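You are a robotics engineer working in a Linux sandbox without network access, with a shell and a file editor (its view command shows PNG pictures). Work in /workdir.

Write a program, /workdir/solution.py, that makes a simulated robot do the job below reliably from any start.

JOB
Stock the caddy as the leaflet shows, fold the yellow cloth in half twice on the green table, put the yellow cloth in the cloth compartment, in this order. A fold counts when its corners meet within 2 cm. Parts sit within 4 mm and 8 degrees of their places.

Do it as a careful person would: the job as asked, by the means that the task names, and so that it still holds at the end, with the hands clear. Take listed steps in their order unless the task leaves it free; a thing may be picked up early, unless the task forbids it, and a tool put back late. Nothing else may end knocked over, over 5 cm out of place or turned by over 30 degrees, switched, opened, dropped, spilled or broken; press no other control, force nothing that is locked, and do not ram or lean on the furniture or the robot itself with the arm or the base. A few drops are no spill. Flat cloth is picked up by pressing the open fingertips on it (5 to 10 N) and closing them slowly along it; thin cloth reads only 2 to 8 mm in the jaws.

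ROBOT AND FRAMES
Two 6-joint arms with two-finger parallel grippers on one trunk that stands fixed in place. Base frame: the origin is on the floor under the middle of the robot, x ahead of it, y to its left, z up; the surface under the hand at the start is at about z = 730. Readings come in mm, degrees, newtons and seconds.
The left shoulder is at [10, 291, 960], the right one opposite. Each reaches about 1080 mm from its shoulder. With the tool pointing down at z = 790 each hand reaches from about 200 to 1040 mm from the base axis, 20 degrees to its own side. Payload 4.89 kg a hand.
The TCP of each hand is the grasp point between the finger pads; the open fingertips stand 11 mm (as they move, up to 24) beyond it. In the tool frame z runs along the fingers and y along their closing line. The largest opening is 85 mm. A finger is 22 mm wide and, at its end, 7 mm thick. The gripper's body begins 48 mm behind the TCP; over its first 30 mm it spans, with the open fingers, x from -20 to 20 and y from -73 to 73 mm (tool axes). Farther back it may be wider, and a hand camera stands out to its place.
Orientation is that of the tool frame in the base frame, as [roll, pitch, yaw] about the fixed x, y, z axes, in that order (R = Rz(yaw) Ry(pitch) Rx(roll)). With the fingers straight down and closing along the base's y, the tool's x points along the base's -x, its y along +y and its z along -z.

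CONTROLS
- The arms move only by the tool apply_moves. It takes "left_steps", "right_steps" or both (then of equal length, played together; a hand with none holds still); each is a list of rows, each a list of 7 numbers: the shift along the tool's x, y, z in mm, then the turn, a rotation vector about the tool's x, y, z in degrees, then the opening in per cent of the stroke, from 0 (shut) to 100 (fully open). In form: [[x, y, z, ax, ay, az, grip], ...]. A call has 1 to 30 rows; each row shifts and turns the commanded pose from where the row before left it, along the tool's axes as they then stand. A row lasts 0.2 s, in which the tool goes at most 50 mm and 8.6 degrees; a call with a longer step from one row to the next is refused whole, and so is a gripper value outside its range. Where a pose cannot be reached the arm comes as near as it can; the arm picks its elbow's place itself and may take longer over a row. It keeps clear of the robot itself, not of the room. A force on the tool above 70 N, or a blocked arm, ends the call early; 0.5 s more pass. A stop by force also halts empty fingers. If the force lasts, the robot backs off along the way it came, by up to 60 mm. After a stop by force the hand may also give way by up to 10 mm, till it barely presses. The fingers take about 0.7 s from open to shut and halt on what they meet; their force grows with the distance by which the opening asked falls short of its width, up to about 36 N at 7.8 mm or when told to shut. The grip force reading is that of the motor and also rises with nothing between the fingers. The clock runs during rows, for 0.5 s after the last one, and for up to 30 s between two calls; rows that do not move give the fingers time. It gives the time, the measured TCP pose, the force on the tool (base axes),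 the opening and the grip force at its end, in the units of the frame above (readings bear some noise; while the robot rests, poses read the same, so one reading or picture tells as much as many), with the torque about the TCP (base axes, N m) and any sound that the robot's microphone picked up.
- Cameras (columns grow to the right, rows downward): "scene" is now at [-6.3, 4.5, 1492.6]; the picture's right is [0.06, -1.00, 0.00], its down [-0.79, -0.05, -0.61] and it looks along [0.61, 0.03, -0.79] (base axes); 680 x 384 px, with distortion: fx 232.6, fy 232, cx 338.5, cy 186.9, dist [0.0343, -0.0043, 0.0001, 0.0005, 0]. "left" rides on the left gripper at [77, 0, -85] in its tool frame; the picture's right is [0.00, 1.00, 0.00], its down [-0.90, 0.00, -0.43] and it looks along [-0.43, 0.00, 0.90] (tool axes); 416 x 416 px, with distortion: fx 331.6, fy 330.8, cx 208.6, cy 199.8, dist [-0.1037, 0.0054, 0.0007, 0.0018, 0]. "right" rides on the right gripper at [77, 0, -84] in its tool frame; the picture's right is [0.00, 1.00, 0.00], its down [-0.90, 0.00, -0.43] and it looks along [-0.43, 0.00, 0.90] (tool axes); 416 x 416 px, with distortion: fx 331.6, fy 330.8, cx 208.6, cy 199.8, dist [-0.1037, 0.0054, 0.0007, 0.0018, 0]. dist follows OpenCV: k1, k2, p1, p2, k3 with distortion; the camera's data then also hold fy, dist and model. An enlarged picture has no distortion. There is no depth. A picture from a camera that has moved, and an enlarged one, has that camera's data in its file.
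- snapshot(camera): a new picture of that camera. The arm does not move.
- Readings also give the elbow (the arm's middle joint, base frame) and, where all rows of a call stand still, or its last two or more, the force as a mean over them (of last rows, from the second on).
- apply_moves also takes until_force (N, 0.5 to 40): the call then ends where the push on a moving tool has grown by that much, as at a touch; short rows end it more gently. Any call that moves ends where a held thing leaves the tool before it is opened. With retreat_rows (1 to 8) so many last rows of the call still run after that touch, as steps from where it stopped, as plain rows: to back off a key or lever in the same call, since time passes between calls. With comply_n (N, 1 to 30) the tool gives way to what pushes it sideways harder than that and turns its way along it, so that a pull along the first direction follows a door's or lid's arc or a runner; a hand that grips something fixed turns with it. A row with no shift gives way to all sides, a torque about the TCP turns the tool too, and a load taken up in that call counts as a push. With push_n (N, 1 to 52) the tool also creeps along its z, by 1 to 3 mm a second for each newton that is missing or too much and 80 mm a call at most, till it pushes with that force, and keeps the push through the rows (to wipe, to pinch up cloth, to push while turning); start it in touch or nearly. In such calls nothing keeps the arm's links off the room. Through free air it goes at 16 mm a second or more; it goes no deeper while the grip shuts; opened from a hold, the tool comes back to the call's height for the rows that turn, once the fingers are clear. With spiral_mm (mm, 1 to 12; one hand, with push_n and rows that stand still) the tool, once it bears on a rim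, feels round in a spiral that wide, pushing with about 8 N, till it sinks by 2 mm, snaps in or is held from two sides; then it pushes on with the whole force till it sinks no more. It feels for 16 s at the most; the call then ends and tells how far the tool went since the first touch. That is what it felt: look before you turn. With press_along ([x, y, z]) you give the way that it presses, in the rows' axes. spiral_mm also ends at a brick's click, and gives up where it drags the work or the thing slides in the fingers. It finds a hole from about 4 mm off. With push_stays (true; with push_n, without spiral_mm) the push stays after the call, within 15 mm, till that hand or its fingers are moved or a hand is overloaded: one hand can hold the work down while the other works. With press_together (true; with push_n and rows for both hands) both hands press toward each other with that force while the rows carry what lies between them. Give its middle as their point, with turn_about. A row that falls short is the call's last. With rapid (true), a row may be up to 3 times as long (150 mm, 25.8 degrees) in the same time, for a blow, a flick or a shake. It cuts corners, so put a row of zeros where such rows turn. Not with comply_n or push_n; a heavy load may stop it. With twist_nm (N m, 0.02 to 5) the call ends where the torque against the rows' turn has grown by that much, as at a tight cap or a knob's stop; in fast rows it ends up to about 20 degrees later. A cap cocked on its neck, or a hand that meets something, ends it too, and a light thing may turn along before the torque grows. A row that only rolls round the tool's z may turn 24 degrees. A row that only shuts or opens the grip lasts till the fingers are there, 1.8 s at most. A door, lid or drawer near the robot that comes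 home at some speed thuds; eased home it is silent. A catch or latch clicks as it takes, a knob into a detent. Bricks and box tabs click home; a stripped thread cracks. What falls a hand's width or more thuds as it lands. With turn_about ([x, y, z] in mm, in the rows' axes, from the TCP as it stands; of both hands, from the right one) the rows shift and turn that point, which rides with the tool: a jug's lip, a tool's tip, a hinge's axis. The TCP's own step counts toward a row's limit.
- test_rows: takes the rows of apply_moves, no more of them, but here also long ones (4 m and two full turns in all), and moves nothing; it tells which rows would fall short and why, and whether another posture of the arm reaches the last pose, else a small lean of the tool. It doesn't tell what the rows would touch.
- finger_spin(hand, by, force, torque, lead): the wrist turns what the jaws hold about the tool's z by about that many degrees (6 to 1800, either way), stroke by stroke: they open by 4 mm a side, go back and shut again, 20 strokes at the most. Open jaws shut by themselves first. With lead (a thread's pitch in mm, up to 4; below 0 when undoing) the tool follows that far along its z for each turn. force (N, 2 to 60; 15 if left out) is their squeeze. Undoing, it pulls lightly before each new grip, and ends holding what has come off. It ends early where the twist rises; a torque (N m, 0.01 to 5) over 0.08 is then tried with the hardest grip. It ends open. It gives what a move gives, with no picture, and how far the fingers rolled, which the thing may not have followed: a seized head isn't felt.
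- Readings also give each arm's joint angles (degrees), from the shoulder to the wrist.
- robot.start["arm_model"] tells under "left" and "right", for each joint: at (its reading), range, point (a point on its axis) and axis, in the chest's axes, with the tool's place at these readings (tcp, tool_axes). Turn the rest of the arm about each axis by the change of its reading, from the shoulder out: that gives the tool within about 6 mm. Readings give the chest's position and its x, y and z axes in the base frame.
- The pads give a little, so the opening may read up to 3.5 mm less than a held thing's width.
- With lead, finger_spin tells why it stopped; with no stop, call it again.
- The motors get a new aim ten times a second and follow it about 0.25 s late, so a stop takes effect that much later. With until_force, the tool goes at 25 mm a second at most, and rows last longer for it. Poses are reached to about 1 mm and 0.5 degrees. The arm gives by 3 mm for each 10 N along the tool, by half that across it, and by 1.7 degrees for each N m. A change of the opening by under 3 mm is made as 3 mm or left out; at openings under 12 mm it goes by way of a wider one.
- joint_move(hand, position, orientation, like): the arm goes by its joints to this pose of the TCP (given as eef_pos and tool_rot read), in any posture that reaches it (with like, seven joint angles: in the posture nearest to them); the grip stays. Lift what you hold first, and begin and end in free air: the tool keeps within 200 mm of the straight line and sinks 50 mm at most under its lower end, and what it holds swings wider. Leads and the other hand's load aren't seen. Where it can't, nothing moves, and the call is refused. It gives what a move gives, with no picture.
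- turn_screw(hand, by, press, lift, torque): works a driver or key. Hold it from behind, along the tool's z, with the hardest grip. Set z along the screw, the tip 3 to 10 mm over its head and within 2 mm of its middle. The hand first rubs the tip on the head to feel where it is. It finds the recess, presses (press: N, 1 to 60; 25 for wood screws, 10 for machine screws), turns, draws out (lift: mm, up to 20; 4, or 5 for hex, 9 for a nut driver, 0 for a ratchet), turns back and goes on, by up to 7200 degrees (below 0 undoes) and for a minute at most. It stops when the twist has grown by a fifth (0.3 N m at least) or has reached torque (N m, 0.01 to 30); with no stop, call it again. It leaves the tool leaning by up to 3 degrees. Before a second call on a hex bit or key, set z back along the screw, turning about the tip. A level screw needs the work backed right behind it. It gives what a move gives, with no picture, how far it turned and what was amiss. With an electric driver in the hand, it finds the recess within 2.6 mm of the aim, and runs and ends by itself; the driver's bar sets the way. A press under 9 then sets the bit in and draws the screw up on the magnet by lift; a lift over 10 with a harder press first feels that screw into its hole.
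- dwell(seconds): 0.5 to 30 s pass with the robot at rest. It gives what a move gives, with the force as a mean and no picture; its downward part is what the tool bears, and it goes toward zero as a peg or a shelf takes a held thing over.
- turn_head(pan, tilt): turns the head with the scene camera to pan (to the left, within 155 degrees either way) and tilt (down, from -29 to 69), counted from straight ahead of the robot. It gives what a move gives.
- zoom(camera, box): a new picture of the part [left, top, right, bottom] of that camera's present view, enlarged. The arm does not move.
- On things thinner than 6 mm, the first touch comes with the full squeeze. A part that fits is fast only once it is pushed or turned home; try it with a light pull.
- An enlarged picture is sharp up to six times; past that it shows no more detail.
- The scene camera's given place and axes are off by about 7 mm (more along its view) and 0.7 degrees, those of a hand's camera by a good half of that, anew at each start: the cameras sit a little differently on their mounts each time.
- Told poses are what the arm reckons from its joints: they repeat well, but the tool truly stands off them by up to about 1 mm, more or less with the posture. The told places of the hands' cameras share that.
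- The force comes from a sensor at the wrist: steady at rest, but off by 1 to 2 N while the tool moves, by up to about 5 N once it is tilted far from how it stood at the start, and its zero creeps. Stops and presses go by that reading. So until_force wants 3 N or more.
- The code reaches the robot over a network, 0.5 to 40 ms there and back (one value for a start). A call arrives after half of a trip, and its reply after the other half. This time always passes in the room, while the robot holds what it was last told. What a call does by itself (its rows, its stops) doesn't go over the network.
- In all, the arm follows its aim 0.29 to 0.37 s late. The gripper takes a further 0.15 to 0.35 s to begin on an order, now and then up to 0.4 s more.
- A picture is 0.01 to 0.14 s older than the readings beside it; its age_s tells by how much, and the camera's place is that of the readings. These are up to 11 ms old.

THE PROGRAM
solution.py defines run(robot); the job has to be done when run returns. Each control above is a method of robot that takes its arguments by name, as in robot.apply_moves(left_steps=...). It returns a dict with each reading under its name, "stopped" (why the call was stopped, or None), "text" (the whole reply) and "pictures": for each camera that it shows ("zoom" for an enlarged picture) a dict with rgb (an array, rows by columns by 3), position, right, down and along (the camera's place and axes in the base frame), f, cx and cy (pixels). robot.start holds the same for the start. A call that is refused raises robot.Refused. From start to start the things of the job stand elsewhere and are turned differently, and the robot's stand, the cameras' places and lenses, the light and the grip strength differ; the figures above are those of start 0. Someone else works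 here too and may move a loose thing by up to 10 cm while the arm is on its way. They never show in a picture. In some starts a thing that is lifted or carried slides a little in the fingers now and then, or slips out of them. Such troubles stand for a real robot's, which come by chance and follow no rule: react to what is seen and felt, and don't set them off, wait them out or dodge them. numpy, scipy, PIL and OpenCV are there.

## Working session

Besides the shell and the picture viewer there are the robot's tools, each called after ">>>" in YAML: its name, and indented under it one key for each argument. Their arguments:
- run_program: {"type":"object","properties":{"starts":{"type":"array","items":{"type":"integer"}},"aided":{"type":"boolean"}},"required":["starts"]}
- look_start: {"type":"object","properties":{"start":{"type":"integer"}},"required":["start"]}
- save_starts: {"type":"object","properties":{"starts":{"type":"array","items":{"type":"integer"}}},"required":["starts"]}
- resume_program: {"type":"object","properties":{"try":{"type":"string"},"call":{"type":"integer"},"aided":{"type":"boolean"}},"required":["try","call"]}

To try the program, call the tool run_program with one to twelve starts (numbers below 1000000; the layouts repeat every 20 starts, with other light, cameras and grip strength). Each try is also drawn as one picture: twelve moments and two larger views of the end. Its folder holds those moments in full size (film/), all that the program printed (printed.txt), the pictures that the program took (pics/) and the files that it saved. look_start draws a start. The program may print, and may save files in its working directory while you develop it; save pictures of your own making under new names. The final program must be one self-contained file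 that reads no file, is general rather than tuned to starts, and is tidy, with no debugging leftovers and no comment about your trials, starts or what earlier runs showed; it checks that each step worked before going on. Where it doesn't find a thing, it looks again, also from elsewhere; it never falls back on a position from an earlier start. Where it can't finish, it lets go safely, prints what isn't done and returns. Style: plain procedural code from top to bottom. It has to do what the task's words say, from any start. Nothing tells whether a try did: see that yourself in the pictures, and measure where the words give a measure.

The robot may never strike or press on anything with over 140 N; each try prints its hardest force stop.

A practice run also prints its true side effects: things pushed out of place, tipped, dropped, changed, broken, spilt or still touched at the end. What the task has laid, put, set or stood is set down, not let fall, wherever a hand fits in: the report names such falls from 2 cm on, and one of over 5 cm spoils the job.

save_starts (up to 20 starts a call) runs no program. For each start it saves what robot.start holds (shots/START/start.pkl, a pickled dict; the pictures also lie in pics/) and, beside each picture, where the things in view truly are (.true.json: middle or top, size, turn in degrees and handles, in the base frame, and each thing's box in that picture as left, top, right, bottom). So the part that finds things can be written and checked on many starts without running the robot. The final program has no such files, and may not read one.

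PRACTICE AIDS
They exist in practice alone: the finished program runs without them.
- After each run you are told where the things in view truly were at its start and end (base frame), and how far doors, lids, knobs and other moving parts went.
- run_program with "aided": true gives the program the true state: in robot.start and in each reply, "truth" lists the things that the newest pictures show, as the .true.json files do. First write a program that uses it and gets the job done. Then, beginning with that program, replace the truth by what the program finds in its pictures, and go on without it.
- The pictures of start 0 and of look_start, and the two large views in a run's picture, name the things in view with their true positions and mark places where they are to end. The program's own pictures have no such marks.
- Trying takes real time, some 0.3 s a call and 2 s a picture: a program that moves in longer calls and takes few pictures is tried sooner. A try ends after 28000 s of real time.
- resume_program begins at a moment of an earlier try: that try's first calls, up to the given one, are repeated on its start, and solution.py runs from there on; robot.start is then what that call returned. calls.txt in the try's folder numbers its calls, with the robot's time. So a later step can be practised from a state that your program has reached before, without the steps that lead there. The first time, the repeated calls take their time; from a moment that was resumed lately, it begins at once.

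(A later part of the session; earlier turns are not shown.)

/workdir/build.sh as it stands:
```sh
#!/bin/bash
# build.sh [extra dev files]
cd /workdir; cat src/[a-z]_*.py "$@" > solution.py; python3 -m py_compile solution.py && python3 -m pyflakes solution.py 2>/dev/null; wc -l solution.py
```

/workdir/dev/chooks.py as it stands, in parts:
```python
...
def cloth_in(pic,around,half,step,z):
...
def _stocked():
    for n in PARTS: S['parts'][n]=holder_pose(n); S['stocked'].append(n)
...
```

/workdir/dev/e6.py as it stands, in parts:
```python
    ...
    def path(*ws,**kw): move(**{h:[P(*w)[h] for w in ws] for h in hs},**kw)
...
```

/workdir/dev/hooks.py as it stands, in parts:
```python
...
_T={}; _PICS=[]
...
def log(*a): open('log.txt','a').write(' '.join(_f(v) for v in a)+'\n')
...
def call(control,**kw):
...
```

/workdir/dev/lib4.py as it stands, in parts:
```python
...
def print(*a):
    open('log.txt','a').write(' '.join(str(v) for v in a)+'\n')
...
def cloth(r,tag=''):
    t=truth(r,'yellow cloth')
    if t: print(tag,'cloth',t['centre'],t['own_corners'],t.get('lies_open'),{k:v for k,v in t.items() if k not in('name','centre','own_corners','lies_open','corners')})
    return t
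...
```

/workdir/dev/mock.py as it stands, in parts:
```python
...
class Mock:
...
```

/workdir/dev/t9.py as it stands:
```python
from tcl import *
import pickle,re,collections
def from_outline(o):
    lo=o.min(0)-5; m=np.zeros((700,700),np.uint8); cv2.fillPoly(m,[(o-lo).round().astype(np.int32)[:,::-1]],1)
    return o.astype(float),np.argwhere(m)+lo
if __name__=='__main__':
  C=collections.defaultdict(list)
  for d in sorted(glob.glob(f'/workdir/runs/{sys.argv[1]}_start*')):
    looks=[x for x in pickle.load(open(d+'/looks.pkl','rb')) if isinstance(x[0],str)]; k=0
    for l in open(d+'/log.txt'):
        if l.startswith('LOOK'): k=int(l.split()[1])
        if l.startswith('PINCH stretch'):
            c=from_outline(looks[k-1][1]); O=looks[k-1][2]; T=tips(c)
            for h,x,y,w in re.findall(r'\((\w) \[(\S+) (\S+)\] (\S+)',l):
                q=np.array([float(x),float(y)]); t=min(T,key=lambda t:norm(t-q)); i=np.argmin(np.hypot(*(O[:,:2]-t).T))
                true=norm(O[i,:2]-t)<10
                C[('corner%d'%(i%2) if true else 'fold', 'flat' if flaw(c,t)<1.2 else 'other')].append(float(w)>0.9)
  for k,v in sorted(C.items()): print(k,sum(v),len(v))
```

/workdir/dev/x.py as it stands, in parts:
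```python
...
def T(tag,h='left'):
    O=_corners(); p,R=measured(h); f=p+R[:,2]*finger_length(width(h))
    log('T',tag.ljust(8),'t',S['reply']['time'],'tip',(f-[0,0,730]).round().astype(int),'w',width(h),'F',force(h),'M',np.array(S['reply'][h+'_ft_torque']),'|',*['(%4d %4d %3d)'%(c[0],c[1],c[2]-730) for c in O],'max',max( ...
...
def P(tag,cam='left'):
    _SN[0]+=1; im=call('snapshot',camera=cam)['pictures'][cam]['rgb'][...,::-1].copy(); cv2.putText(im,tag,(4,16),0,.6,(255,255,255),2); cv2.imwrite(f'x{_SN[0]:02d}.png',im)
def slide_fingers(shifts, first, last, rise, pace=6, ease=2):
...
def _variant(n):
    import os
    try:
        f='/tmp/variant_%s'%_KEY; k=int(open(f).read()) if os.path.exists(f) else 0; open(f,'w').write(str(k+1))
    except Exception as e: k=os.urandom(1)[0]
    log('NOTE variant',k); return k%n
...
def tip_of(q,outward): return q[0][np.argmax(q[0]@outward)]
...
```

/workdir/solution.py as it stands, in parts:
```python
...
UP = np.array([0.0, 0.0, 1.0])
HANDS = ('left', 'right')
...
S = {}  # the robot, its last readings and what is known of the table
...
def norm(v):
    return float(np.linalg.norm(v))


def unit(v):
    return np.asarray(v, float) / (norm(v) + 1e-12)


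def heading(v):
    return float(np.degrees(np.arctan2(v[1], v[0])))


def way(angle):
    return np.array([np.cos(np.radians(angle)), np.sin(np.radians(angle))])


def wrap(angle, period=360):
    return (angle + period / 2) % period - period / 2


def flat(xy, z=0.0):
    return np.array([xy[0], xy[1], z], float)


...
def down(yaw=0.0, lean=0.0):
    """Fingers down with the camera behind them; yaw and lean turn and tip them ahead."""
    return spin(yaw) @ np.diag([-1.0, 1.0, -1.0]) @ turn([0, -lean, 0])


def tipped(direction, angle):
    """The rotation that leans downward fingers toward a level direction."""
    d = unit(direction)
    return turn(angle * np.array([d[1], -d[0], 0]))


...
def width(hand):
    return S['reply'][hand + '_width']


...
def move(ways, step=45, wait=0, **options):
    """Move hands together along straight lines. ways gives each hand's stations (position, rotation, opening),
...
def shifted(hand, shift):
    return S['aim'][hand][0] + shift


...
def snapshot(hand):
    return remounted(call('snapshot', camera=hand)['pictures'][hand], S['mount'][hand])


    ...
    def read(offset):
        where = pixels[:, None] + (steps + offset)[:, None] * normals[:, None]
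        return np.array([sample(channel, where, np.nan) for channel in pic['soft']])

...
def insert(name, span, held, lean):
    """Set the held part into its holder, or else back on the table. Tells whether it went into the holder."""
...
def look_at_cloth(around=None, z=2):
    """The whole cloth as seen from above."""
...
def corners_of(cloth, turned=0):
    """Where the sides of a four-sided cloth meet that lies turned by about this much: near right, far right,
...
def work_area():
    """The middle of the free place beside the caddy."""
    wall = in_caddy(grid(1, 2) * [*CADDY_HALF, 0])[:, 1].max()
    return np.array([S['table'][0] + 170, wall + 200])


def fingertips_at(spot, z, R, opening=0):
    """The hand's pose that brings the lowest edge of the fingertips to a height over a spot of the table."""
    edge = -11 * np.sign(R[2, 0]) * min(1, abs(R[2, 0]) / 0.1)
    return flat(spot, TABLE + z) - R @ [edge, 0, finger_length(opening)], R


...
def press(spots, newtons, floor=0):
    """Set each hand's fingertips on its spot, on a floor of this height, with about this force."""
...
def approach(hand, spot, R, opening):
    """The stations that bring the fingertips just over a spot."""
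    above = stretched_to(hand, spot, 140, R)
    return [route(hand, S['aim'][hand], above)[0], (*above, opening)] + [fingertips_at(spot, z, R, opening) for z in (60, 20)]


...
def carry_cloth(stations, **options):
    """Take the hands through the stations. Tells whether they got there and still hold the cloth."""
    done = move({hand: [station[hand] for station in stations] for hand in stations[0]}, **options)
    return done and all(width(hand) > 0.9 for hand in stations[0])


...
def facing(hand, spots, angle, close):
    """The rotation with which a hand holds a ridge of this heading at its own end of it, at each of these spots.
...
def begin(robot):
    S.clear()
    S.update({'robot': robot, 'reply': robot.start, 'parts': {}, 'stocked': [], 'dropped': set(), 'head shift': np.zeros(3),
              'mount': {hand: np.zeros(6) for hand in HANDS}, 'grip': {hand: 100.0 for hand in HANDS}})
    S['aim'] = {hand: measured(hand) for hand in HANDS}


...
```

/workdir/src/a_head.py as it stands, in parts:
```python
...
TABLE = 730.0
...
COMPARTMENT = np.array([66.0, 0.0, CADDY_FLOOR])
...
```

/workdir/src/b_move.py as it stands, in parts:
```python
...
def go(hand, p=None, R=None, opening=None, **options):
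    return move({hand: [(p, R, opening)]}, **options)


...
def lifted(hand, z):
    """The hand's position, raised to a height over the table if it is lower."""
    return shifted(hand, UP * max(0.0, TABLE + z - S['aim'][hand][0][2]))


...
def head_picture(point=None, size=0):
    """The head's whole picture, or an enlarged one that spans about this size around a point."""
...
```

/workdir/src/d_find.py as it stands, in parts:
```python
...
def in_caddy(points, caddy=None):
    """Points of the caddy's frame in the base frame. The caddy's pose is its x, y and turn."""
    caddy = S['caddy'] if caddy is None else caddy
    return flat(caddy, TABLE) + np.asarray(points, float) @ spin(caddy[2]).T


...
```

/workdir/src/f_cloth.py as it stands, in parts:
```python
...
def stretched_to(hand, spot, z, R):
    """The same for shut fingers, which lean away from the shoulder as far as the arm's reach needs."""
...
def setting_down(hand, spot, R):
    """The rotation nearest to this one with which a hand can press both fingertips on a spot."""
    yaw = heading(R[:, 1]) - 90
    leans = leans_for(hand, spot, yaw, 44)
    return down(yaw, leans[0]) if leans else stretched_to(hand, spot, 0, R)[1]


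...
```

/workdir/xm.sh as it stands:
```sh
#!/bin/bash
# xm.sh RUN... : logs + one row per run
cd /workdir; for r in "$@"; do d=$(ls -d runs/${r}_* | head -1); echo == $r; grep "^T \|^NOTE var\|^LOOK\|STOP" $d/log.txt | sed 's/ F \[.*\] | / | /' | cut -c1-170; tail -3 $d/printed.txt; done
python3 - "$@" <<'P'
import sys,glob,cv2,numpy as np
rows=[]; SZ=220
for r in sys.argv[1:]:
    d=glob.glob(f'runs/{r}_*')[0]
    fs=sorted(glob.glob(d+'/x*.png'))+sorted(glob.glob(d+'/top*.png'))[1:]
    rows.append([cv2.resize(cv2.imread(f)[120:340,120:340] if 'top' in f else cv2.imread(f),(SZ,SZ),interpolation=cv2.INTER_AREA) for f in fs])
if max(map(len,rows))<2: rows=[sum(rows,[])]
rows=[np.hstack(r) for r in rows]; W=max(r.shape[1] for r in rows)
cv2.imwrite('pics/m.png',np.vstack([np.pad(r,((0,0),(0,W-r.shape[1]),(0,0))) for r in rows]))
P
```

View /workdir/pics/m.png

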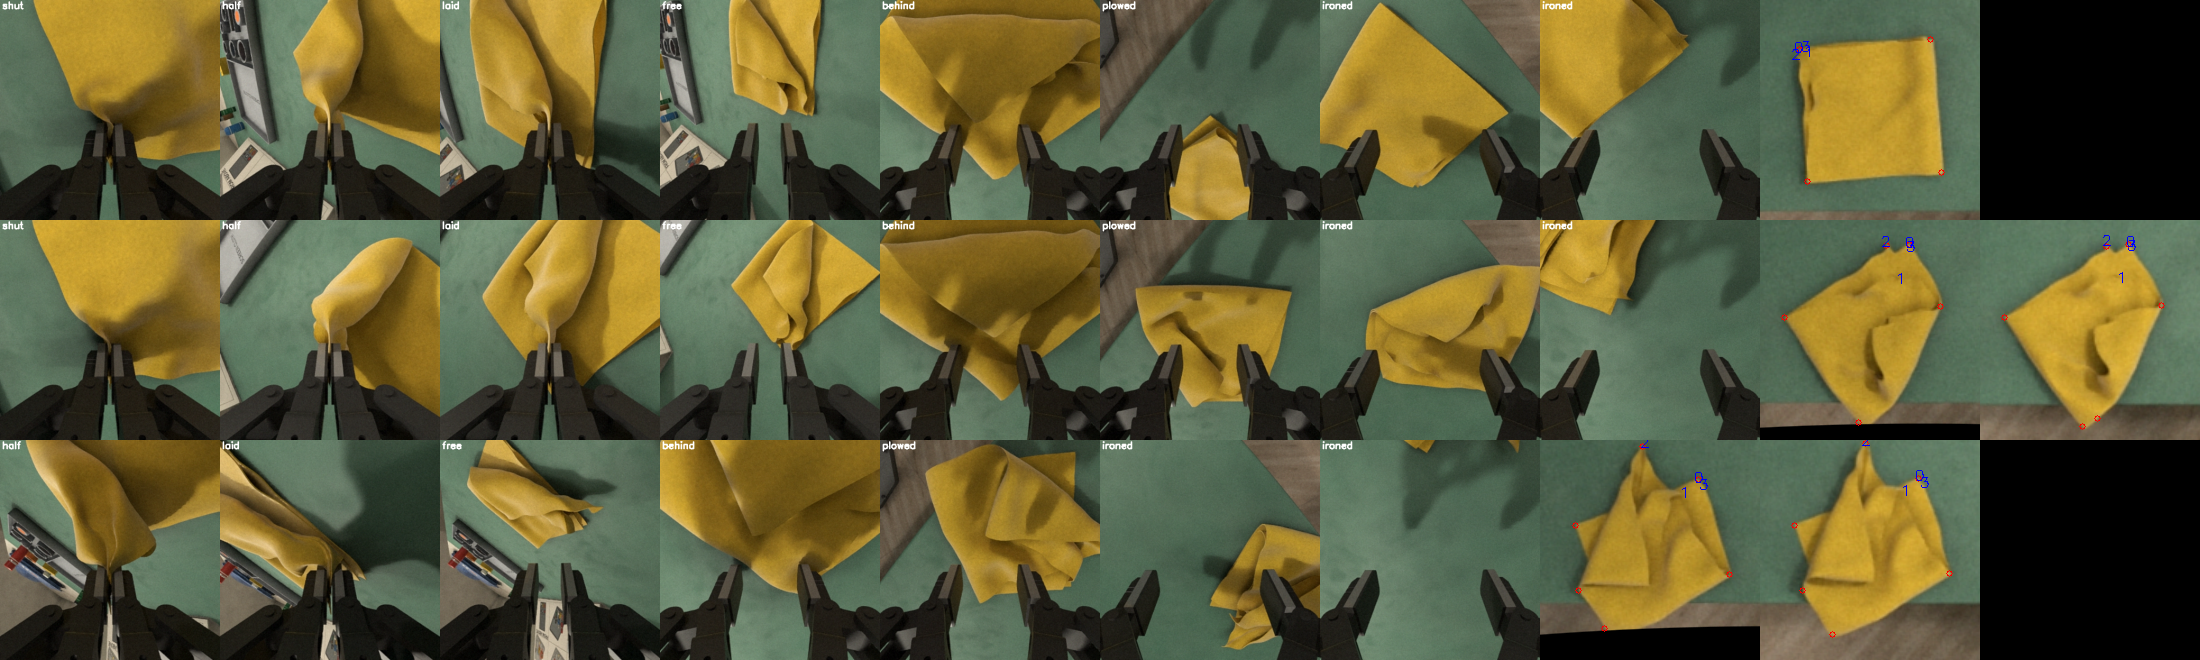

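```bash
cd /workdir; for d in runs/031_*; do echo $d $(grep -h "^FLAT\|^FOLD1" $d/log.txt | tr '\n' ' ') $(grep -B8 "^FOLD1" $d/log.txt | grep "^#" | tail -1 | cut -c1-30) $(grep -B3 "^FOLD1" $d/log.txt | grep LOOK | tail -1| cut -c1-100); done; cat dev/t8.py; cat dev/mock.py
```

```text
runs/031_start0 FLAT 410.9 (256 256 266 269 375 365) 5.0 FOLD1 453.9 (11 260 30 270 270 260) #172 None snap snapshot:320 LOOK 14 run t 453.9 open 0.51 sides [274.8 133.2 274.3 142.8] miss [-1.08 0.46 6.8 5.7] gaps (11 260
runs/031_start1 FLAT 274.6 (261 272 271 261 381 372) 4.4 FOLD1 321.7 (9 272 11 275 281 267) #128 None snap snapshot:320 LOOK 10 run t 321.7 open 0.47 sides [274.5 138.0 278.7 119.5] miss [0.76 0.79 3.9 3.1] gaps (9 272 1
runs/031_start11 FLAT 264.0 (268 269 267 269 391 367) 13.5 FOLD1 289.5 (32 269 29 265 291 244) #133 None snap snapshot:320 LOOK 10 run t 289.5 open 0.50 sides [278.5 137.9 283.1 130.0] miss [-2.2 3.8 10.3 1.45] gaps (32 269
runs/031_start13 FLAT 369.9 (276 267 260 241 380 358) 7.6 FOLD1 412.4 (277 14 265 22 271 269) #169 None snap snapshot:320 LOOK 13 run t 412.4 open 0.50 sides [276.9 132.7 278.6 135.6] miss [-0.77 2.0 1.9 5.9] gaps (277 14
runs/031_start16 FLAT 426.9 (263 262 260 266 388 355) 12.4 FOLD1 468.1 (26 261 18 269 283 247) #185 None snap snapshot:320 LOOK 15 run t 468.1 open 0.49 sides [267.3 132.3 282.6 133.3] miss [2.9 -2.0 2.8 4.0] gaps (26 261 1
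runs/031_start17 FLAT 150.2 (272 273 272 267 386 381) 4.2 FOLD1 195.7 (275 9 271 12 282 264) #85 None snap snapshot:320 LOOK 6 run t 195.7 open 0.50 sides [273.3 136.7 276.4 134.7] miss [-2.3 1.37 -2.3 5.2] gaps (275 9 2
runs/031_start19 FLAT 268.0 (255 271 266 268 393 356) -8.3 FOLD1 311.3 (20 270 25 267 287 250) #131 None snap snapshot:320 LOOK 11 run t 311.3 open 0.50 sides [270.3 133.6 286.4 136.4] miss [-0.85 4.5 4.0 1.7] gaps (20 270
runs/031_start2
runs/031_start3 FLAT 397.9 (232 236 268 271 388 318) 16.9 FOLD1 441.7 (30 253 8 275 282 246) #179 None snap snapshot:320 LOOK 14 run t 441.7 open 0.49 sides [268.7 130.0 280.2 136.4] miss [1.15 -1.27 4.4 0.51] gaps (30 25
runs/031_start4 FLAT 301.1 (270 269 273 273 386 381) -3.3 FOLD1 344.6 (275 3 275 3 278 273) #142 None snap snapshot:320 LOOK 11 run t 344.6 open 0.50 sides [270.9 135.1 277.0 136.9] miss [1.16 0.19 0.77 5.6] gaps (275 3
runs/031_start6 FLAT 266.5 (272 269 268 276 380 388) 7.2 FOLD1 306.3 (8 271 13 277 276 273) #127 None snap snapshot:320 LOOK 11 run t 306.3 open 0.49 sides [270.5 131.8 275.8 134.9] miss [-1.6 -1.9 3.0 4.8] gaps (8 271 1
runs/031_start7
from tcl import *
from t9 import from_outline
import pickle
def apart(P): a,b=(arm_line(h,*P[h]) for h in HANDS); return np.linalg.norm(a[:,None]-b,axis=2).min()
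def rect(c,a,w,h):
    u=np.stack(np.meshgrid(np.arange(-w/2,w/2),np.arange(-h/2,h/2)),-1).reshape(-1,2); R=spin(a)[:2,:2]
    b=u[(abs(u[:,0])>w/2-1.5)|(abs(u[:,1])>h/2-1.5)]; return b@R.T+c,u@R.T+c
def watch(s):
    m=world(s); am=m.apply_moves; rec=[]
    def f(**kw):
        n=max(len(v) for k,v in kw.items() if 'steps' in k); rp=kw.get('rapid'); worst=[999,0,0,999]
        for i in range(n):
            r=am(rapid=rp,**{k:v[i:i+1] for k,v in kw.items() if 'steps' in k})
            sr=[stretch_and_roll(h,*m.P[h]) for h in HANDS]
            worst=[min(worst[0],apart(m.P)),max(worst[1],max(a for a,b in sr)),max(worst[2],max(abs(b) for a,b in sr)),min(worst[3],min(clearance(m.P[h][0]+hand_points(int(r[h+'_width']))@m.P[h][1].T) for h in HANDS))]
        rec.append(tuple(int(x) for x in worst)); return r
    G['snapshot']=lambda h:None
    def do(fn,*a):
        m.apply_moves=am; look_down(work_area(),490); m.apply_moves=f; rec.clear(); G[fn](*a); return list(rec)
    return do
if __name__=='__main__':
  for s in (11,13,9):
    do=watch(s); W=work_area(); print(s,S['caddy']); E1=W+[-72,0]; E2=W+[-115,-22]
    C=in_caddy(COMPARTMENT)[:2]; Q=rect(W+[-50,-22],0,132,134)
    S['pace']=18; S['plow']=44; m2=E1+45*way(42); G['_paths']=lambda h,w:[laying_down(h,w)]; h=121
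    F=corners_of(rect(W+[47,10],0,274,274)); F[:,0]+=[0,0,6,6][::1][0]; F2=F+[[0,0],[0,12],[0,12],[0,0]]; F3=F-[[0,0],[0,12],[0,12],[0,0]]
    rimp=[(160,h+30,0),(160,h+8,0),(110,h+4,0),(66,h-28,0),(30,52,-12),(0,14,-20)]
    for fn,a in [('square_up',(F2,)),('square_up',(F3,)),('fold',(F,44,E1,132,22)),('fold',(corners_of(rect(m2,-48,274,134),-48),68,W+[-110,-22],90,60)),('shift_folded',(Q,in_caddy([19,-9,0])[:2],90,rimp)),('shift_folded',(Q,W+[-120,-31],90,[(b,z,-l*.5) for b,z,l in laying_down(h,60)]))]:
        r=do(fn,*a); print('  ',fn,*[r[0]]+r[-4:])
import pickle,json,cv2,numpy as np,sys,os,glob
from scipy.spatial.transform import Rotation as Rot
class Mock:
    class Refused(Exception): pass
    def __init__(s,start,pics):
        s.start=pickle.load(open(f'/workdir/shots/{start}/start.pkl','rb')); s.T=list(pickle.load(open('/workdir/dev/layouts.pkl','rb'))[start].values()); s.start['truth']=s.T
        s.r={k:v for k,v in s.start.items() if k!='pictures'}; s.pics=pics; s.n=0
        s.P={h:(np.array(s.r[h+'_eef_pos']),Rot.from_euler('xyz',s.r[h+'_tool_rot'],degrees=True).as_matrix()) for h in('left','right')}
    def apply_moves(s,**kw):
        s.r=dict(s.r,stopped=None,text='')
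        for h in s.P:
            p,R=s.P[h]; rows=kw.get(h+'_steps',[]); assert len(rows)<=30
            for w in rows:
                assert np.linalg.norm(w[:3])<=(150 if kw.get("rapid") else 50) and np.linalg.norm(w[3:6])<=8.6 and 0<=w[6]<=100,w
                p=p+R@w[:3]; R=R@Rot.from_rotvec(np.radians(w[3:6])).as_matrix(); s.r[h+'_width']=max(2,w[6]*.85)
            s.P[h]=p,R; s.r[h+'_eef_pos']=list(p); s.r[h+'_tool_rot']=list(Rot.from_matrix(R).as_euler('xyz',degrees=True)); s.r[h+'_grasp_force']=36
            s.r[h+'_ft_force']=[0,0,max(0,755-p[2])*3]
        s.r['time']+=.5+.2*max(len(kw.get(h+'_steps',[])) for h in s.P); return s.r
    def snapshot(s,camera):
        p=s.pics[min(s.n,len(s.pics)-1)]; s.n+=camera=='left'; c={k:np.array(v) if isinstance(v,list) else v for k,v in json.load(open(p[:-3]+'json')).items()}; c['rgb']=cv2.imread(p)[...,::-1].copy()
        return dict(s.r,pictures={camera:c})
    def zoom(s,camera,box): return dict(s.r,pictures={})
if __name__=='__main__':
    os.makedirs('/tmp/mock',exist_ok=True); os.chdir('/tmp/mock'); open('log.txt','w'); G={}; exec(open('/workdir/solution.py').read(),G)
    G['run'](Mock(10,sorted(glob.glob('/workdir/runs/008_start10/pics/*left.png'))[1:])); print(open('log.txt').read())
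```

```bash
cd /workdir; grep -h "fit_mount\|fit_caddy\|table_bounds\|find_leaflet" runs/031_start17/log.txt; grep -n "def survey" -A42 src/e_parts.py; ls runs/031_start17/pics | tail -12; sed -n 83,87p runs/031_start17/calls.txt | cut -c1-100
```

```text
    fit_caddy -> ([758.7 20.1 -0.02] 132)
    fit_mount -> ([3.0 -2.8 -0.88 0.11 0.21 -0.08] [752.1 9.6 -0.08] 573)
    fit_mount -> ([1.05 -4.0 -0.92 -0.00 -0.21 -0.15] [753.7 9.9 -0.07] 598)
    fit_caddy -> ([758.7 20.2 -0.04] 142)
    table_bounds -> (548.7 -394.1 757.9)
    find_leaflet -> (0.89 ([1033.7 -76.1 730.0] -1.5))
32:def survey():
33-    move({hand: [(PARKED[hand], down(), 85)] for hand in HANDS}, wait=1)
34-    S['caddy'] = caddy_from_head()
35-    calibrate('left')
36-    calibrate('right')
37-    S['head shift'] = flat(S['caddy'] - caddy_from_head())
38-    wide = dict(S['wide'], position=S['wide']['position'] + S['head shift'])
39-    S['table'] = table_bounds(wide, S['caddy'])
40-    score, S['leaflet'] = find_leaflet(wide, S['caddy'])
41-    if score < 0.4:
42-        raise RuntimeError("the leaflet wasn't found")
43-    parts_from_head()
44-
45-
46-def loose_parts():
47-    return [name for name in PARTS if name not in S['stocked']]
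48-
49-
50-def parts_from_head():
51-    """Note where the head sees parts standing on the table."""
52-    near, right, _ = S['table']
53-    centre = np.array([near + 270, right + 250, TABLE])
54-    pic = head_picture(centre, 580)
55-    for name in S['stocked']:
56-        blank_out(pic, name, S['parts'][name])
57-    for name in loose_parts():
58-        score, pose = spot_part(pic, name, centre, 300)
59-        if score > 0.4:
60-            S['parts'][name] = pose
61-            blank_out(pic, name, pose)
62-
63-
64-def parts_from_hand(wanted, around, half):
65-    """Note the parts that the right hand's camera shows clearly near a point. Tells whether the wanted one, which
66-    may also have fallen over, is among them."""
67-    pic, seen = snapshot('right'), []
68-    for name in S['stocked']:
69-        blank_out(pic, name, S['parts'][name])
70-    for name in loose_parts():
71-        fits = [fit_resting(pic, name, S['parts'][name]) if name in S['parts'] else (None, 0.0)]
72-        for fallen in (False, True):
73-            if not fallen or (name == wanted and (max(fit[1] for fit in fits) < 0.85 or name in S['dropped'])):
74-                score, pose = spot_part(pic, name, flat(around, TABLE), half, fallen)
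091_left.json
091_left.png
108_left.json
108_left.png
126_left.json
126_left.png
139_left.json
139_left.png
151_left.json
151_left.png
164_left.json
164_left.png
83 192.0 s apply_moves
84 195.7 s apply_moves
85 195.7 s snapshot
86 201.0 s apply_moves
87 202.5 s apply_moves
```

```bash
cd /workdir; cat > dev/y.py <<'E'
def _resume(robot):
    begin(robot); call('snapshot',camera='left')
    S.update(caddy=np.array([752.9,9.8,-0.07]),table=(548.7,-394.1,757.9),leaflet=(np.array([1033.7,-76.1,730.0]),-1.5),mount={'left':np.array([3.0,-2.8,-0.88,0.11,0.21,-0.08]),'right':np.array([1.05,-4.0,-0.92,0,-0.21,-0.15])}); _stocked(); log('NOTE',_tm.strftime('%X')); S['flat']=True
def edge_near(cloth,point,outward):
    offsets=cloth[0]-point; close=(abs(offsets@way(heading(outward)+90))<12)&(abs(offsets@outward)<40)
    return point+outward*(offsets[close]@outward).max()
def fold_over(strip,lean,low,opening=50,roll=4):
    corners=corners_of(strip,-48); across=unit(corners[2]+corners[3]-corners[0]-corners[1]); ahead=unit(corners[0]+corners[3]-corners[1]-corners[2])
    insets={'left':(2,3,-24*across),'right':(1,0,12*across)}
    spots={h:edge_near(strip,corners[a]+inset,-ahead)+(opening/2-8)*ahead for h,(a,b,inset) in insets.items()}
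    goals={h:edge_near(strip,corners[b]+inset,ahead)-(opening-22)*ahead for h,(a,b,inset) in insets.items()}
    turned={h:facing(h,[spots[h],goals[h]],heading(ahead)-90,True) for h in HANDS}
    move({h:approach(h,spots[h],tipped(ahead,roll)@turned[h],opening) for h in HANDS},wait=1)
    press(spots,10,(opening/2+8)*np.sin(np.radians(roll))); T('pressed')
    slide_fingers({h:(flat(ahead)-UP*np.sin(np.radians(roll)))*opening/2 for h in HANDS},opening,0,0,ease=1); T('shut'); log('T right w',width('right')); P('shut'); P('shut','right')
    first={h:spots[h]+opening/2*ahead for h in HANDS}
    st=lambda s,z,k:{h:fingertips_at(first[h]+s*(goals[h]-first[h]),z,tipped(-ahead,k*lean)@turned[h]) for h in HANDS}
    carry_cloth([st(0,10,0),st(0.2,55,0.3),st(0.45,86,0.8),st(0.7,68,1),st(0.9,32,1),st(1,10,1)],step=18,wait=1); T('laid'); log('T right w',width('right')); P('laid')
    back=tipped(ahead,lean+low[1])
    move({h:[(shifted(h,UP*2),None,18),(None,),(None,),fingertips_at(goals[h],low[0],tipped(ahead,low[1])@turned[h],18),fingertips_at(goals[h]+48*ahead,low[0],tipped(ahead,low[1])@turned[h],18),(shifted(h,flat(ahead)*50+UP*80),)] for h in HANDS},step=10); T('free'); P('free')
    return ahead,across
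def iron2(corner,inward,depth,roll,floor=6,N=6):
    spot=corner+depth*inward; yaw=wrap(heading(inward)+90+30,180)-30; R=tipped(-inward,roll)@down(yaw)
    move({'left':approach('left',spot,R,0)},wait=1)
    press({'left':spot},N,floor); slide_fingers({'left':(flat(-inward)+UP*np.sin(np.radians(roll)))*36},0,72,45,8,ease=0); T('ironed'); P('ironed')
E
cat > dev/x1.py <<'E'
_KEY='g'
def run(robot):
    _resume(robot); W=work_area()
    strip=cloth_in(snapshot('left'),W,330,1,4); v=_variant(3); T('start')
    ahead,across=fold_over(strip,*[(25,(11,4)),(0,(9.5,8)),(35,(14,-20))][v])
    q=look_at_cloth(W+[-70,80],8); c=corners_of(q,-48)
    iron2(c[3],unit(-1.5*ahead-across),50,(1.5,1,2.5)[v])
    q=look_at_cloth(W+[-70,80],8)
E
./build.sh dev/hooks.py dev/chooks.py dev/x.py dev/y.py dev/x1.py; ls runs/031_start17/pics | tr '\n' ' '; cat > dev/ty.py <<'E'
import sys; sys.path.insert(0,'/workdir/dev'); from mock import *
os.makedirs('/tmp/mock',exist_ok=True); os.chdir('/tmp/mock'); open('log.txt','w'); G={}; exec(open('/workdir/solution.py').read(),G)
m=Mock(17,[f'/workdir/runs/031_start17/pics/{k}_left.png' for k in sys.argv[1].split(',')]); m.r['truth']=m.T
am=m.apply_moves; import sys as _s
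def f(**kw):
    n=max(len(v) for k,v in kw.items() if 'steps' in k); worst=[999,0,0,999,999]; H=G['HANDS']
    for i in range(n):
        r=am(**{k:v[i:i+1] for k,v in kw.items() if 'steps' in k}); sr=[G['stretch_and_roll'](h,*m.P[h]) for h in H]; a,b=(G['arm_line'](h,*m.P[h]) for h in H)
        pts=[m.P[h][0]+G['hand_points'](int(r[h+'_width']))@m.P[h][1].T for h in H]
        worst=[min(worst[0],np.linalg.norm(a[:,None]-b,axis=2).min()),max(worst[1],max(a for a,b in sr)),max(worst[2],max(abs(b) for a,b in sr)),min(worst[3],min(G['clearance'](p) for p in pts)),min(worst[4],min(p[G['hand_points'](int(r[h+'_width']))[:,2]<-30,2].min()-730 for p,h in zip(pts,H)))]
    print(_s._getframe(5).f_code.co_name,_s._getframe(6).f_code.co_name,*[int(x) for x in worst],end=' | '); return r
m.apply_moves=f
G['run'](m); print(); print(''.join(l[:70]+'\n' for l in open('log.txt') if l.startswith(('NOTE v','LOOK'))))
E
```

```text
1787 solution.py
000_left.json 000_left.png 000_right.json 000_right.png 000_scene.json 000_scene.png 002_scene.json 002_scene.png 003_zoom.json 003_zoom.png 005_left.json 005_left.png 008_left.json 008_left.png 010_left.json 010_left.png 014_right.json 014_right.png 017_right.json 017_right.png 019_right.json 019_right.png 022_scene.json 022_scene.png 023_zoom.json 023_zoom.png 024_zoom.json 024_zoom.png 029_scene.json 029_scene.png 031_left.json 031_left.png 044_left.json 044_left.png 068_left.json 068_left.png 084_left.json 084_left.png 091_left.json 091_left.png 108_left.json 108_left.png 126_left.json 126_left.png 139_left.json 139_left.png 151_left.json 151_left.png 164_left.json 164_left.png 
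```

```bash
cd /workdir; rm -f /tmp/variant_g; for i in 1 2 3; do python3 dev/ty.py 084,084,084,084,084,108 2>&1 | tail -8; done; rm -f /tmp/variant_g
```

```text
run <module> 172 838 173 31 32 | fold_over run 205 833 171 21 12 | fold_over run 207 832 171 21 11 | fold_over run 196 832 172 24 11 | fold_over run 113 872 179 55 15 | run <module> 91 872 177 225 17 | look_at_cloth run 44 849 173 148 141 | run <module> 335 663 50 166 80 | iron2 run 380 663 50 166 66 | iron2 run 382 663 50 166 64 | iron2 run 383 663 50 166 62 | iron2 run 383 663 50 166 60 | iron2 run 384 663 50 166 59 | iron2 run 386 663 53 166 51 | look_at_cloth run 343 694 53 166 139 | 
LOOK 1 module t 0.00 open 0.93 sides [264.1 266.6 261.7 265.3] miss [5
NOTE variant 0

LOOK 2 module t 77.7 open 0.49 sides [270.9 135.5 274.1 133.6] miss [-
LOOK 3 module t 109.2 open 0.49 sides [270.9 135.5 274.1 133.6] miss [

run <module> 172 838 173 31 32 | fold_over run 205 833 171 21 12 | fold_over run 207 832 171 21 11 | fold_over run 196 832 172 24 11 | fold_over run 132 824 179 55 26 | run <module> 97 823 179 210 22 | look_at_cloth run 54 829 177 147 140 | run <module> 335 663 51 166 80 | iron2 run 381 663 51 166 66 | iron2 run 383 663 51 166 64 | iron2 run 384 663 51 166 62 | iron2 run 384 663 51 166 60 | iron2 run 385 663 51 166 59 | iron2 run 387 663 53 166 51 | look_at_cloth run 343 694 53 166 139 | 
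LOOK 1 module t 0.00 open 0.93 sides [264.1 266.6 261.7 265.3] miss [5
NOTE variant 1

LOOK 2 module t 75.6 open 0.49 sides [270.9 135.5 274.1 133.6] miss [-
LOOK 3 module t 107.1 open 0.49 sides [270.9 135.5 274.1 133.6] miss [

run <module> 172 838 173 31 32 | fold_over run 205 833 171 21 12 | fold_over run 207 832 171 21 11 | fold_over run 196 832 172 24 11 | fold_over run 105 903 179 55 10 | run <module> 59 910 158 263 12 | look_at_cloth run 26 917 155 148 134 | run <module> 333 663 50 166 80 | iron2 run 378 663 50 166 65 | iron2 run 380 663 50 166 63 | iron2 run 381 663 50 166 61 | iron2 run 381 663 50 166 60 | iron2 run 381 663 50 166 59 | iron2 run 383 663 52 166 50 | look_at_cloth run 343 694 52 166 138 | 
LOOK 1 module t 0.00 open 0.93 sides [264.1 266.6 261.7 265.3] miss [5
NOTE variant 2

LOOK 2 module t 75.6 open 0.49 sides [270.9 135.5 274.1 133.6] miss [-
LOOK 3 module t 107.1 open 0.49 sides [270.9 135.5 274.1 133.6] miss [
```

```bash
cd /workdir; rm -f /tmp/variant_g; for i in 1 2 3; do python3 dev/ty.py 108,108,108,108,108,126 2>&1 | tail -8; done; rm -f /tmp/variant_g
```

```text
run <module> 83 705 137 31 59 | fold_over run 147 706 137 17 39 | fold_over run 148 706 137 16 37 | fold_over run 148 705 138 17 38 | fold_over run 119 784 165 41 37 | run <module> 119 784 165 210 39 | look_at_cloth run 124 775 159 148 167 | run <module> 259 672 30 166 80 | iron2 run 272 663 30 161 66 | iron2 run 275 663 30 161 64 | iron2 run 275 663 30 160 62 | iron2 run 276 663 30 160 60 | iron2 run 276 663 30 159 59 | iron2 run 279 663 30 163 51 | look_at_cloth run 289 694 30 166 139 | 
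LOOK 1 module t 0.00 open 0.50 sides [273.3 136.8 276.5 134.7] miss [-
NOTE variant 0

LOOK 2 module t 72.8 open 0.26 sides [137.8 142.1 141.7 132.3] miss [1
LOOK 3 module t 104.3 open 0.26 sides [137.8 142.1 141.7 132.3] miss [

run <module> 83 705 137 31 59 | fold_over run 147 706 137 17 39 | fold_over run 148 706 137 16 37 | fold_over run 148 705 138 17 38 | fold_over run 128 749 155 41 53 | run <module> 126 758 156 203 49 | look_at_cloth run 127 766 156 147 167 | run <module> 261 672 30 166 80 | iron2 run 274 663 30 162 66 | iron2 run 276 663 30 161 64 | iron2 run 277 663 30 161 62 | iron2 run 278 663 30 160 60 | iron2 run 278 663 30 160 59 | iron2 run 281 663 30 164 51 | look_at_cloth run 291 694 30 166 139 | 
LOOK 1 module t 0.00 open 0.50 sides [273.3 136.8 276.5 134.7] miss [-
NOTE variant 1

LOOK 2 module t 71.4 open 0.26 sides [137.8 142.1 141.7 132.3] miss [1
LOOK 3 module t 102.9 open 0.26 sides [137.8 142.1 141.7 132.3] miss [

run <module> 83 705 137 31 59 | fold_over run 147 706 137 17 39 | fold_over run 148 706 137 16 37 | fold_over run 148 705 138 17 38 | fold_over run 117 800 169 41 23 | run <module> 116 800 169 231 25 | look_at_cloth run 116 808 169 148 159 | run <module> 256 672 30 165 80 | iron2 run 268 663 30 160 65 | iron2 run 271 663 30 159 63 | iron2 run 272 663 30 159 61 | iron2 run 272 663 30 158 60 | iron2 run 273 663 30 158 59 | iron2 run 276 663 30 162 50 | look_at_cloth run 286 694 30 166 138 | 
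LOOK 1 module t 0.00 open 0.50 sides [273.3 136.8 276.5 134.7] miss [-
NOTE variant 2

LOOK 2 module t 72.1 open 0.26 sides [137.8 142.1 141.7 132.3] miss [1
LOOK 3 module t 103.6 open 0.26 sides [137.8 142.1 141.7 132.3] miss [
```

>>> resume_program:
  try: "031_start17"
  call: 85
  aided: true

```text
start 17: the program ran to its end; ended at 241 s after 25 calls; force stops 0; side effects: none; picture: runs/051_start17/film.png
truly, at the start (base frame, mm): contact spray can middle [803.0, -142.0, 778.0], turned 37.0 degrees; screen cleaner middle [788.0, -304.0, 775.0], turned 10.0 degrees; dusting brush middle [809.0, -204.0, 768.0], turned 106.0 degrees; solder dispenser middle [971.0, -89.0, 761.0], turned -59.0 degrees; heat paste middle [929.0, -225.0, 749.0], turned -16.0 degrees; orange tape roll middle [712.0, -179.0, 739.0], turned -96.0 degrees; fuse pack middle [627.0, -226.0, 745.0], turned 150.0 degrees; yellow cloth middle [784.0, 297.0, 750.0], its own corners [[689.0, 281.0, 739.0], [750.0, 279.0, 731.0], [889.0, 261.0, 731.0], [728.0, 325.0, 731.0]], 21% lying open; green table top [898.0, 177.0, 730.0], turned -90.0 degrees; cloth compartment top [819.0, 10.0, 736.0], turned -90.0 degrees; grey caddy middle [753.0, 10.0, 744.0], turned -90.0 degrees
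truly, at the end (base frame, mm): contact spray can middle [803.0, -142.0, 778.0], turned 37.0 degrees; screen cleaner middle [788.0, -304.0, 775.0], turned 10.0 degrees; dusting brush middle [809.0, -204.0, 768.0], turned 106.0 degrees; solder dispenser middle [971.0, -89.0, 761.0], turned -59.0 degrees; heat paste middle [929.0, -225.0, 749.0], turned -16.0 degrees; orange tape roll middle [712.0, -179.0, 739.0], turned -96.0 degrees; fuse pack middle [627.0, -226.0, 745.0], turned 150.0 degrees; yellow cloth middle [636.0, 407.0, 734.0], its own corners [[637.0, 490.0, 731.0], [644.0, 500.0, 742.0], [635.0, 506.0, 741.0], [650.0, 490.0, 731.0]], 27% lying open; green table top [898.0, 177.0, 730.0], turned -90.0 degrees; cloth compartment top [819.0, 10.0, 736.0], turned -90.0 degrees; grey caddy middle [753.0, 10.0, 744.0], turned -90.0 degrees
```

>>> resume_program:
  try: "031_start17"
  call: 85
  aided: true

```text
start 17: the program ran to its end; ended at 240 s after 25 calls; force stops 0; side effects: none; picture: runs/052_start17/film.png
truly, at the start (base frame, mm): contact spray can middle [803.0, -142.0, 778.0], turned 37.0 degrees; screen cleaner middle [788.0, -304.0, 775.0], turned 10.0 degrees; dusting brush middle [809.0, -204.0, 768.0], turned 106.0 degrees; solder dispenser middle [971.0, -89.0, 761.0], turned -59.0 degrees; heat paste middle [929.0, -225.0, 749.0], turned -16.0 degrees; orange tape roll middle [712.0, -179.0, 739.0], turned -96.0 degrees; fuse pack middle [627.0, -226.0, 745.0], turned 150.0 degrees; yellow cloth middle [784.0, 297.0, 750.0], its own corners [[689.0, 281.0, 739.0], [750.0, 279.0, 731.0], [889.0, 261.0, 731.0], [728.0, 325.0, 731.0]], 21% lying open; green table top [898.0, 177.0, 730.0], turned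 -90.0 degrees; cloth compartment top [819.0, 10.0, 736.0], turned -90.0 degrees; grey caddy middle [753.0, 10.0, 744.0], turned -90.0 degrees
truly, at the end (base frame, mm): contact spray can middle [803.0, -142.0, 778.0], turned 37.0 degrees; screen cleaner middle [788.0, -304.0, 775.0], turned 10.0 degrees; dusting brush middle [809.0, -204.0, 768.0], turned 106.0 degrees; solder dispenser middle [971.0, -89.0, 761.0], turned -59.0 degrees; heat paste middle [929.0, -225.0, 749.0], turned -16.0 degrees; orange tape roll middle [712.0, -179.0, 739.0], turned -96.0 degrees; fuse pack middle [627.0, -226.0, 745.0], turned 150.0 degrees; yellow cloth middle [636.0, 408.0, 734.0], its own corners [[638.0, 490.0, 731.0], [644.0, 503.0, 740.0], [632.0, 509.0, 738.0], [649.0, 489.0, 731.0]], 28% lying open; green table top [898.0, 177.0, 730.0], turned -90.0 degrees; cloth compartment top [819.0, 10.0, 736.0], turned -90.0 degrees; grey caddy middle [753.0, 10.0, 744.0], turned -90.0 degrees
```

```bash
cd /workdir; ./xm.sh 051 052 | grep -v "LOOK 1"
```

```text
== 051
NOTE variant 0
T start    t 195.7 tip [744 302 379] w 85.1 | ( 637  486   2) ( 825  286   6) ( 831  282  12) ( 649  483   3) max 282 open 0.51
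T pressed  t 206.9 tip [801 281 2] w 51.1 | ( 637  486   2) ( 826  286   4) ( 831  282  11) ( 649  483   3) max 282 open 0.51
T shut     t 210.7 tip [786 299 1] w 6.1 | ( 638  485   3) ( 803  312   2) ( 804  311  12) ( 653  482   3) max 241 open 0.44
T right w 3.2
T laid     t 215.4 tip [645 456 10] w 2.5 | ( 637  487   3) ( 662  470  12) ( 660  473  20) ( 650  486   3) max 32 open 0.25
T right w 2.9
T free     t 220.2 tip [604 502 87] w 17.7 | ( 638  487   1) ( 646  493  17) ( 639  498  15) ( 651  486   1) max 22 open 0.26
LOOK 2 module t 225.3 open 0.25 sides [136.8 136.2 136.4 136.6] miss [0.73 0.80 1.29 4.7] gaps (19 9 22 13 18 18)
T ironed   t 237.4 tip [643 485 48] w 72.0 | ( 637  490   1) ( 644  500  12) ( 635  506  11) ( 650  490   1) max 24 open 0.27
LOOK 3 module t 240.7 open 0.26 sides [136.3 143.3 136.9 134.2] miss [1.5 0.55 2.4 2.7] gaps (16 11 24 13 19 16)
== 052
NOTE variant 1
T start    t 195.7 tip [744 302 380] w 85.1 | ( 637  486   2) ( 825  286   6) ( 831  282  12) ( 649  483   3) max 282 open 0.51
T pressed  t 206.8 tip [802 280 2] w 51.1 | ( 637  486   2) ( 826  286   4) ( 831  282  11) ( 649  483   3) max 282 open 0.51
T shut     t 209.9 tip [786 299 1] w 6.5 | ( 638  485   3) ( 804  310   2) ( 805  311  12) ( 653  482   3) max 241 open 0.45
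T right w 6.1
T laid     t 214.7 tip [645 455 10] w 6.5 | ( 638  486   2) ( 665  464  11) ( 664  467  22) ( 649  484   3) max 38 open 0.25
T right w 2.9
T free     t 219.0 tip [611 495 90] w 18.4 | ( 638  486   1) ( 646  494  14) ( 634  500  12) ( 649  484   1) max 25 open 0.27
LOOK 2 module t 224.1 open 0.26 sides [135.2 141.9 138.5 142.3] miss [2.1 0.30 3.5 8.5] gaps (17 14 25 11 18 17)
T ironed   t 236.4 tip [638 489 48] w 72.8 | ( 638  490   1) ( 644  503  10) ( 632  509   8) ( 649  489   1) max 27 open 0.28
LOOK 3 module t 239.8 open 0.26 sides [134.6 147.8 140.6 139.6] miss [1.9 -0.58 6.3 5.2] gaps (17 14 27 11 21 17)
```

View /workdir/pics/m.png

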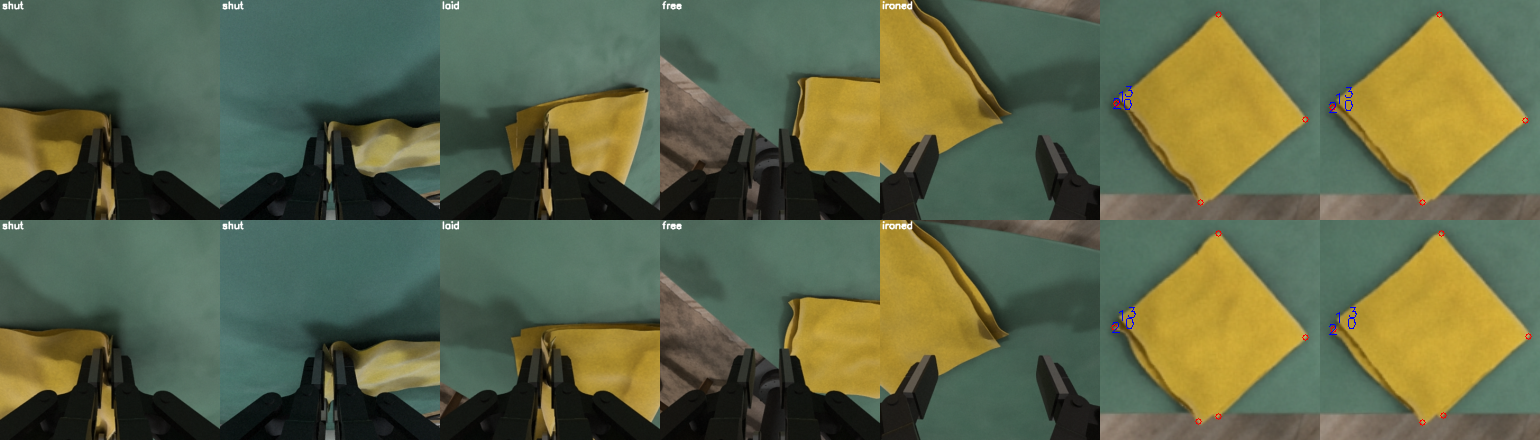

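```bash
cd /workdir; python3 - <<'P'
s=open('dev/y.py').read()
s=s.replace("-(opening-22)*ahead for","-(opening-11)*ahead-3*across for").replace("T('shut'); log('T right w',width('right')); P('shut'); P('shut','right')","T('shut')").replace("T('laid'); log('T right w',width('right')); P('laid')","T('laid')").replace("T('free'); P('free')","T('free')")
s+='''
def pat2(spot,yaw,floor,N=8):
    R=setting_down('left',spot,down(yaw)); move({'left':approach('left',spot,R,0)},wait=1); press({'left':spot},N,floor); go('left',lifted('left',70)); T('patted'); P('patted')
def stow(q,depth,path):
    c=corners_of(q,-48); inward=unit(unit(c[0]-c[3])+unit(c[2]-c[3])); spot=tip_of(q,-inward)+depth*inward; R=down(heading(inward)+180)
    move({'left':approach('left',spot,R,84)},wait=1); press({'left':spot},8); slide_fingers({'left':0*inward},84,0,0,pace=9,ease=1); T('squeezed')
    out=way(S['caddy'][2]+45); end=in_caddy(COMPARTMENT)[:2]+(95-depth)*out; A=down(heading(out)); st=lambda p,z,R:{'left':stretched_to('left',p,z,R)}
    carry_cloth([st(spot,12,R),st(spot+45*inward,95,R),st(spot+120*inward,215,R),st(end-path[0][0]*out+[30,30],215,A),st(end-path[0][0]*out,path[0][1]+6,A)],step=28,wait=3); T('hang'); log('T centre',np.array(_T['yellow cloth']['centre'])-[0,0,730]); P('hang')
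    cv2.imwrite('x50.png',cv2.resize(head_picture(flat(end-60*out,TABLE+80),330)['rgb'][...,::-1],(416,416))) if head_picture() else 0
    carry_cloth([st(end-b*out,z+6,A) for b,z in path[1:]],step=18,wait=1); T('laid'); P('laid')
    move({'left':[(shifted('left',UP*2),None,26),(None,),(None,),(None,),(lifted('left',110),)]},step=15); T('free'); P('free')
    return end,out
'''
open('dev/y.py','w').write(s)
P
cat > dev/x1.py <<'E'
_KEY='h'
def run(robot):
    _resume(robot); W=work_area()
    strip=cloth_in(snapshot('left'),W,330,1,4); v=_variant(2)
    ahead,across=fold_over(strip,15,(11,4))
    q=look_at_cloth(W+[-70,80],8); c=corners_of(q,-48); pat2(c[3]+13*unit(c[1]-c[3]),0,6)
    depth=(28,34)[v]; end,out=stow(q,depth,[(125,180),(120,150),(100,110),(55,60),(0,6)])
    if v==0: pat2(end+8*out,45,12); pat2(end-25*out,45,12)
    else:
        spot=end-40*out; R=setting_down('left',spot,down(-45)); move({'left':approach('left',spot,R,0)},wait=1)
        press({'left':spot},6,12); T('pressed'); slide_fingers({'left':flat(out)*36},0,72,45,8,ease=0); T('ironed'); P('ironed')
    q=look_at_cloth(in_caddy(COMPARTMENT)[:2],14); log('T centre',q[1].mean(0)-in_caddy(COMPARTMENT)[:2])
E
./build.sh dev/hooks.py dev/chooks.py dev/x.py dev/y.py dev/x1.py; sed -i 's/def zoom(s,camera,box): return dict(s.r,pictures={})/def zoom(s,camera,box): return dict(s.r,pictures={"zoom":s.snapshot("scene")["pictures"]["scene"]})/' dev/mock.py; rm -f /tmp/variant_h; for i in 1 2; do python3 dev/ty.py 108,126,126,126,126,126,126,126,164 2>&1 | tail -8; done; rm -f /tmp/variant_h
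```

```text
1803 solution.py
run <module> 116 747 175 87 41 | fold_over run 211 715 174 80 21 | fold_over run 211 714 174 79 20 | fold_over run 212 714 176 82 20 | fold_over run 171 803 179 112 28 | run <module> 165 803 179 168 30 | look_at_cloth run 133 803 176 143 150 | run <module> 298 669 30 166 81 | pat2 run 309 663 30 166 66 | pat2 run 311 663 30 166 63 | pat2 run 312 663 30 166 61 | pat2 run 313 663 30 166 59 | pat2 run 302 663 30 166 83 | run <module> 288 663 39 166 69 | stow run 303 663 39 166 48 | stow run 304 663 39 166 54 | stow run 304 663 39 166 60 | stow run 300 663 39 166 62 | stow run 75 788 67 110 73 | stow run 97 775 67 -11 73 | run <module> 172 783 60 -9 75 | run <module> 175 796 60 -4 81 | pat2 run 197 778 60 -10 72 | pat2 run 198 778 60 -8 69 | pat2 run 199 778 60 -7 67 | pat2 run 200 777 60 -10 65 | pat2 run 201 777 60 -11 62 | pat2 run 185 781 60 21 107 | run <module> 153 785 61 -4 81 | pat2 run 174 766 61 -10 72 | pat2 run 175 766 61 -8 69 | pat2 run 177 766 61 -7 67 | pat2 run 178 766 61 -10 65 | pat2 run 179 766 61 -11 62 | pat2 run 161 769 61 21 107 | look_at_cloth run 147 791 61 61 147 | 
LOOK 1 module t 0.00 open 0.26 sides [138.7 142.7 143.4 134.1] miss [1
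NOTE variant 0

LOOK 2 module t 74.2 open 0.26 sides [137.8 142.1 141.7 132.3] miss [1
LOOK 3 module t 185.5 open 0.25 sides [144.5 137.9 137.7 127.5] miss [

  File "<string>", line 1801, in run
  File "<string>", line 247, in move
  File "<string>", line 1595, in call
  File "<string>", line 206, in call
  File "/workdir/dev/ty.py", line 11, in f
    print(_s._getframe(5).f_code.co_name,_s._getframe(6).f_code.co_name,*[int(x) for x in worst],end=' | '); return r
                                         ~~~~~~~~~~~~^^^
ValueError: call stack is not deep enough
```

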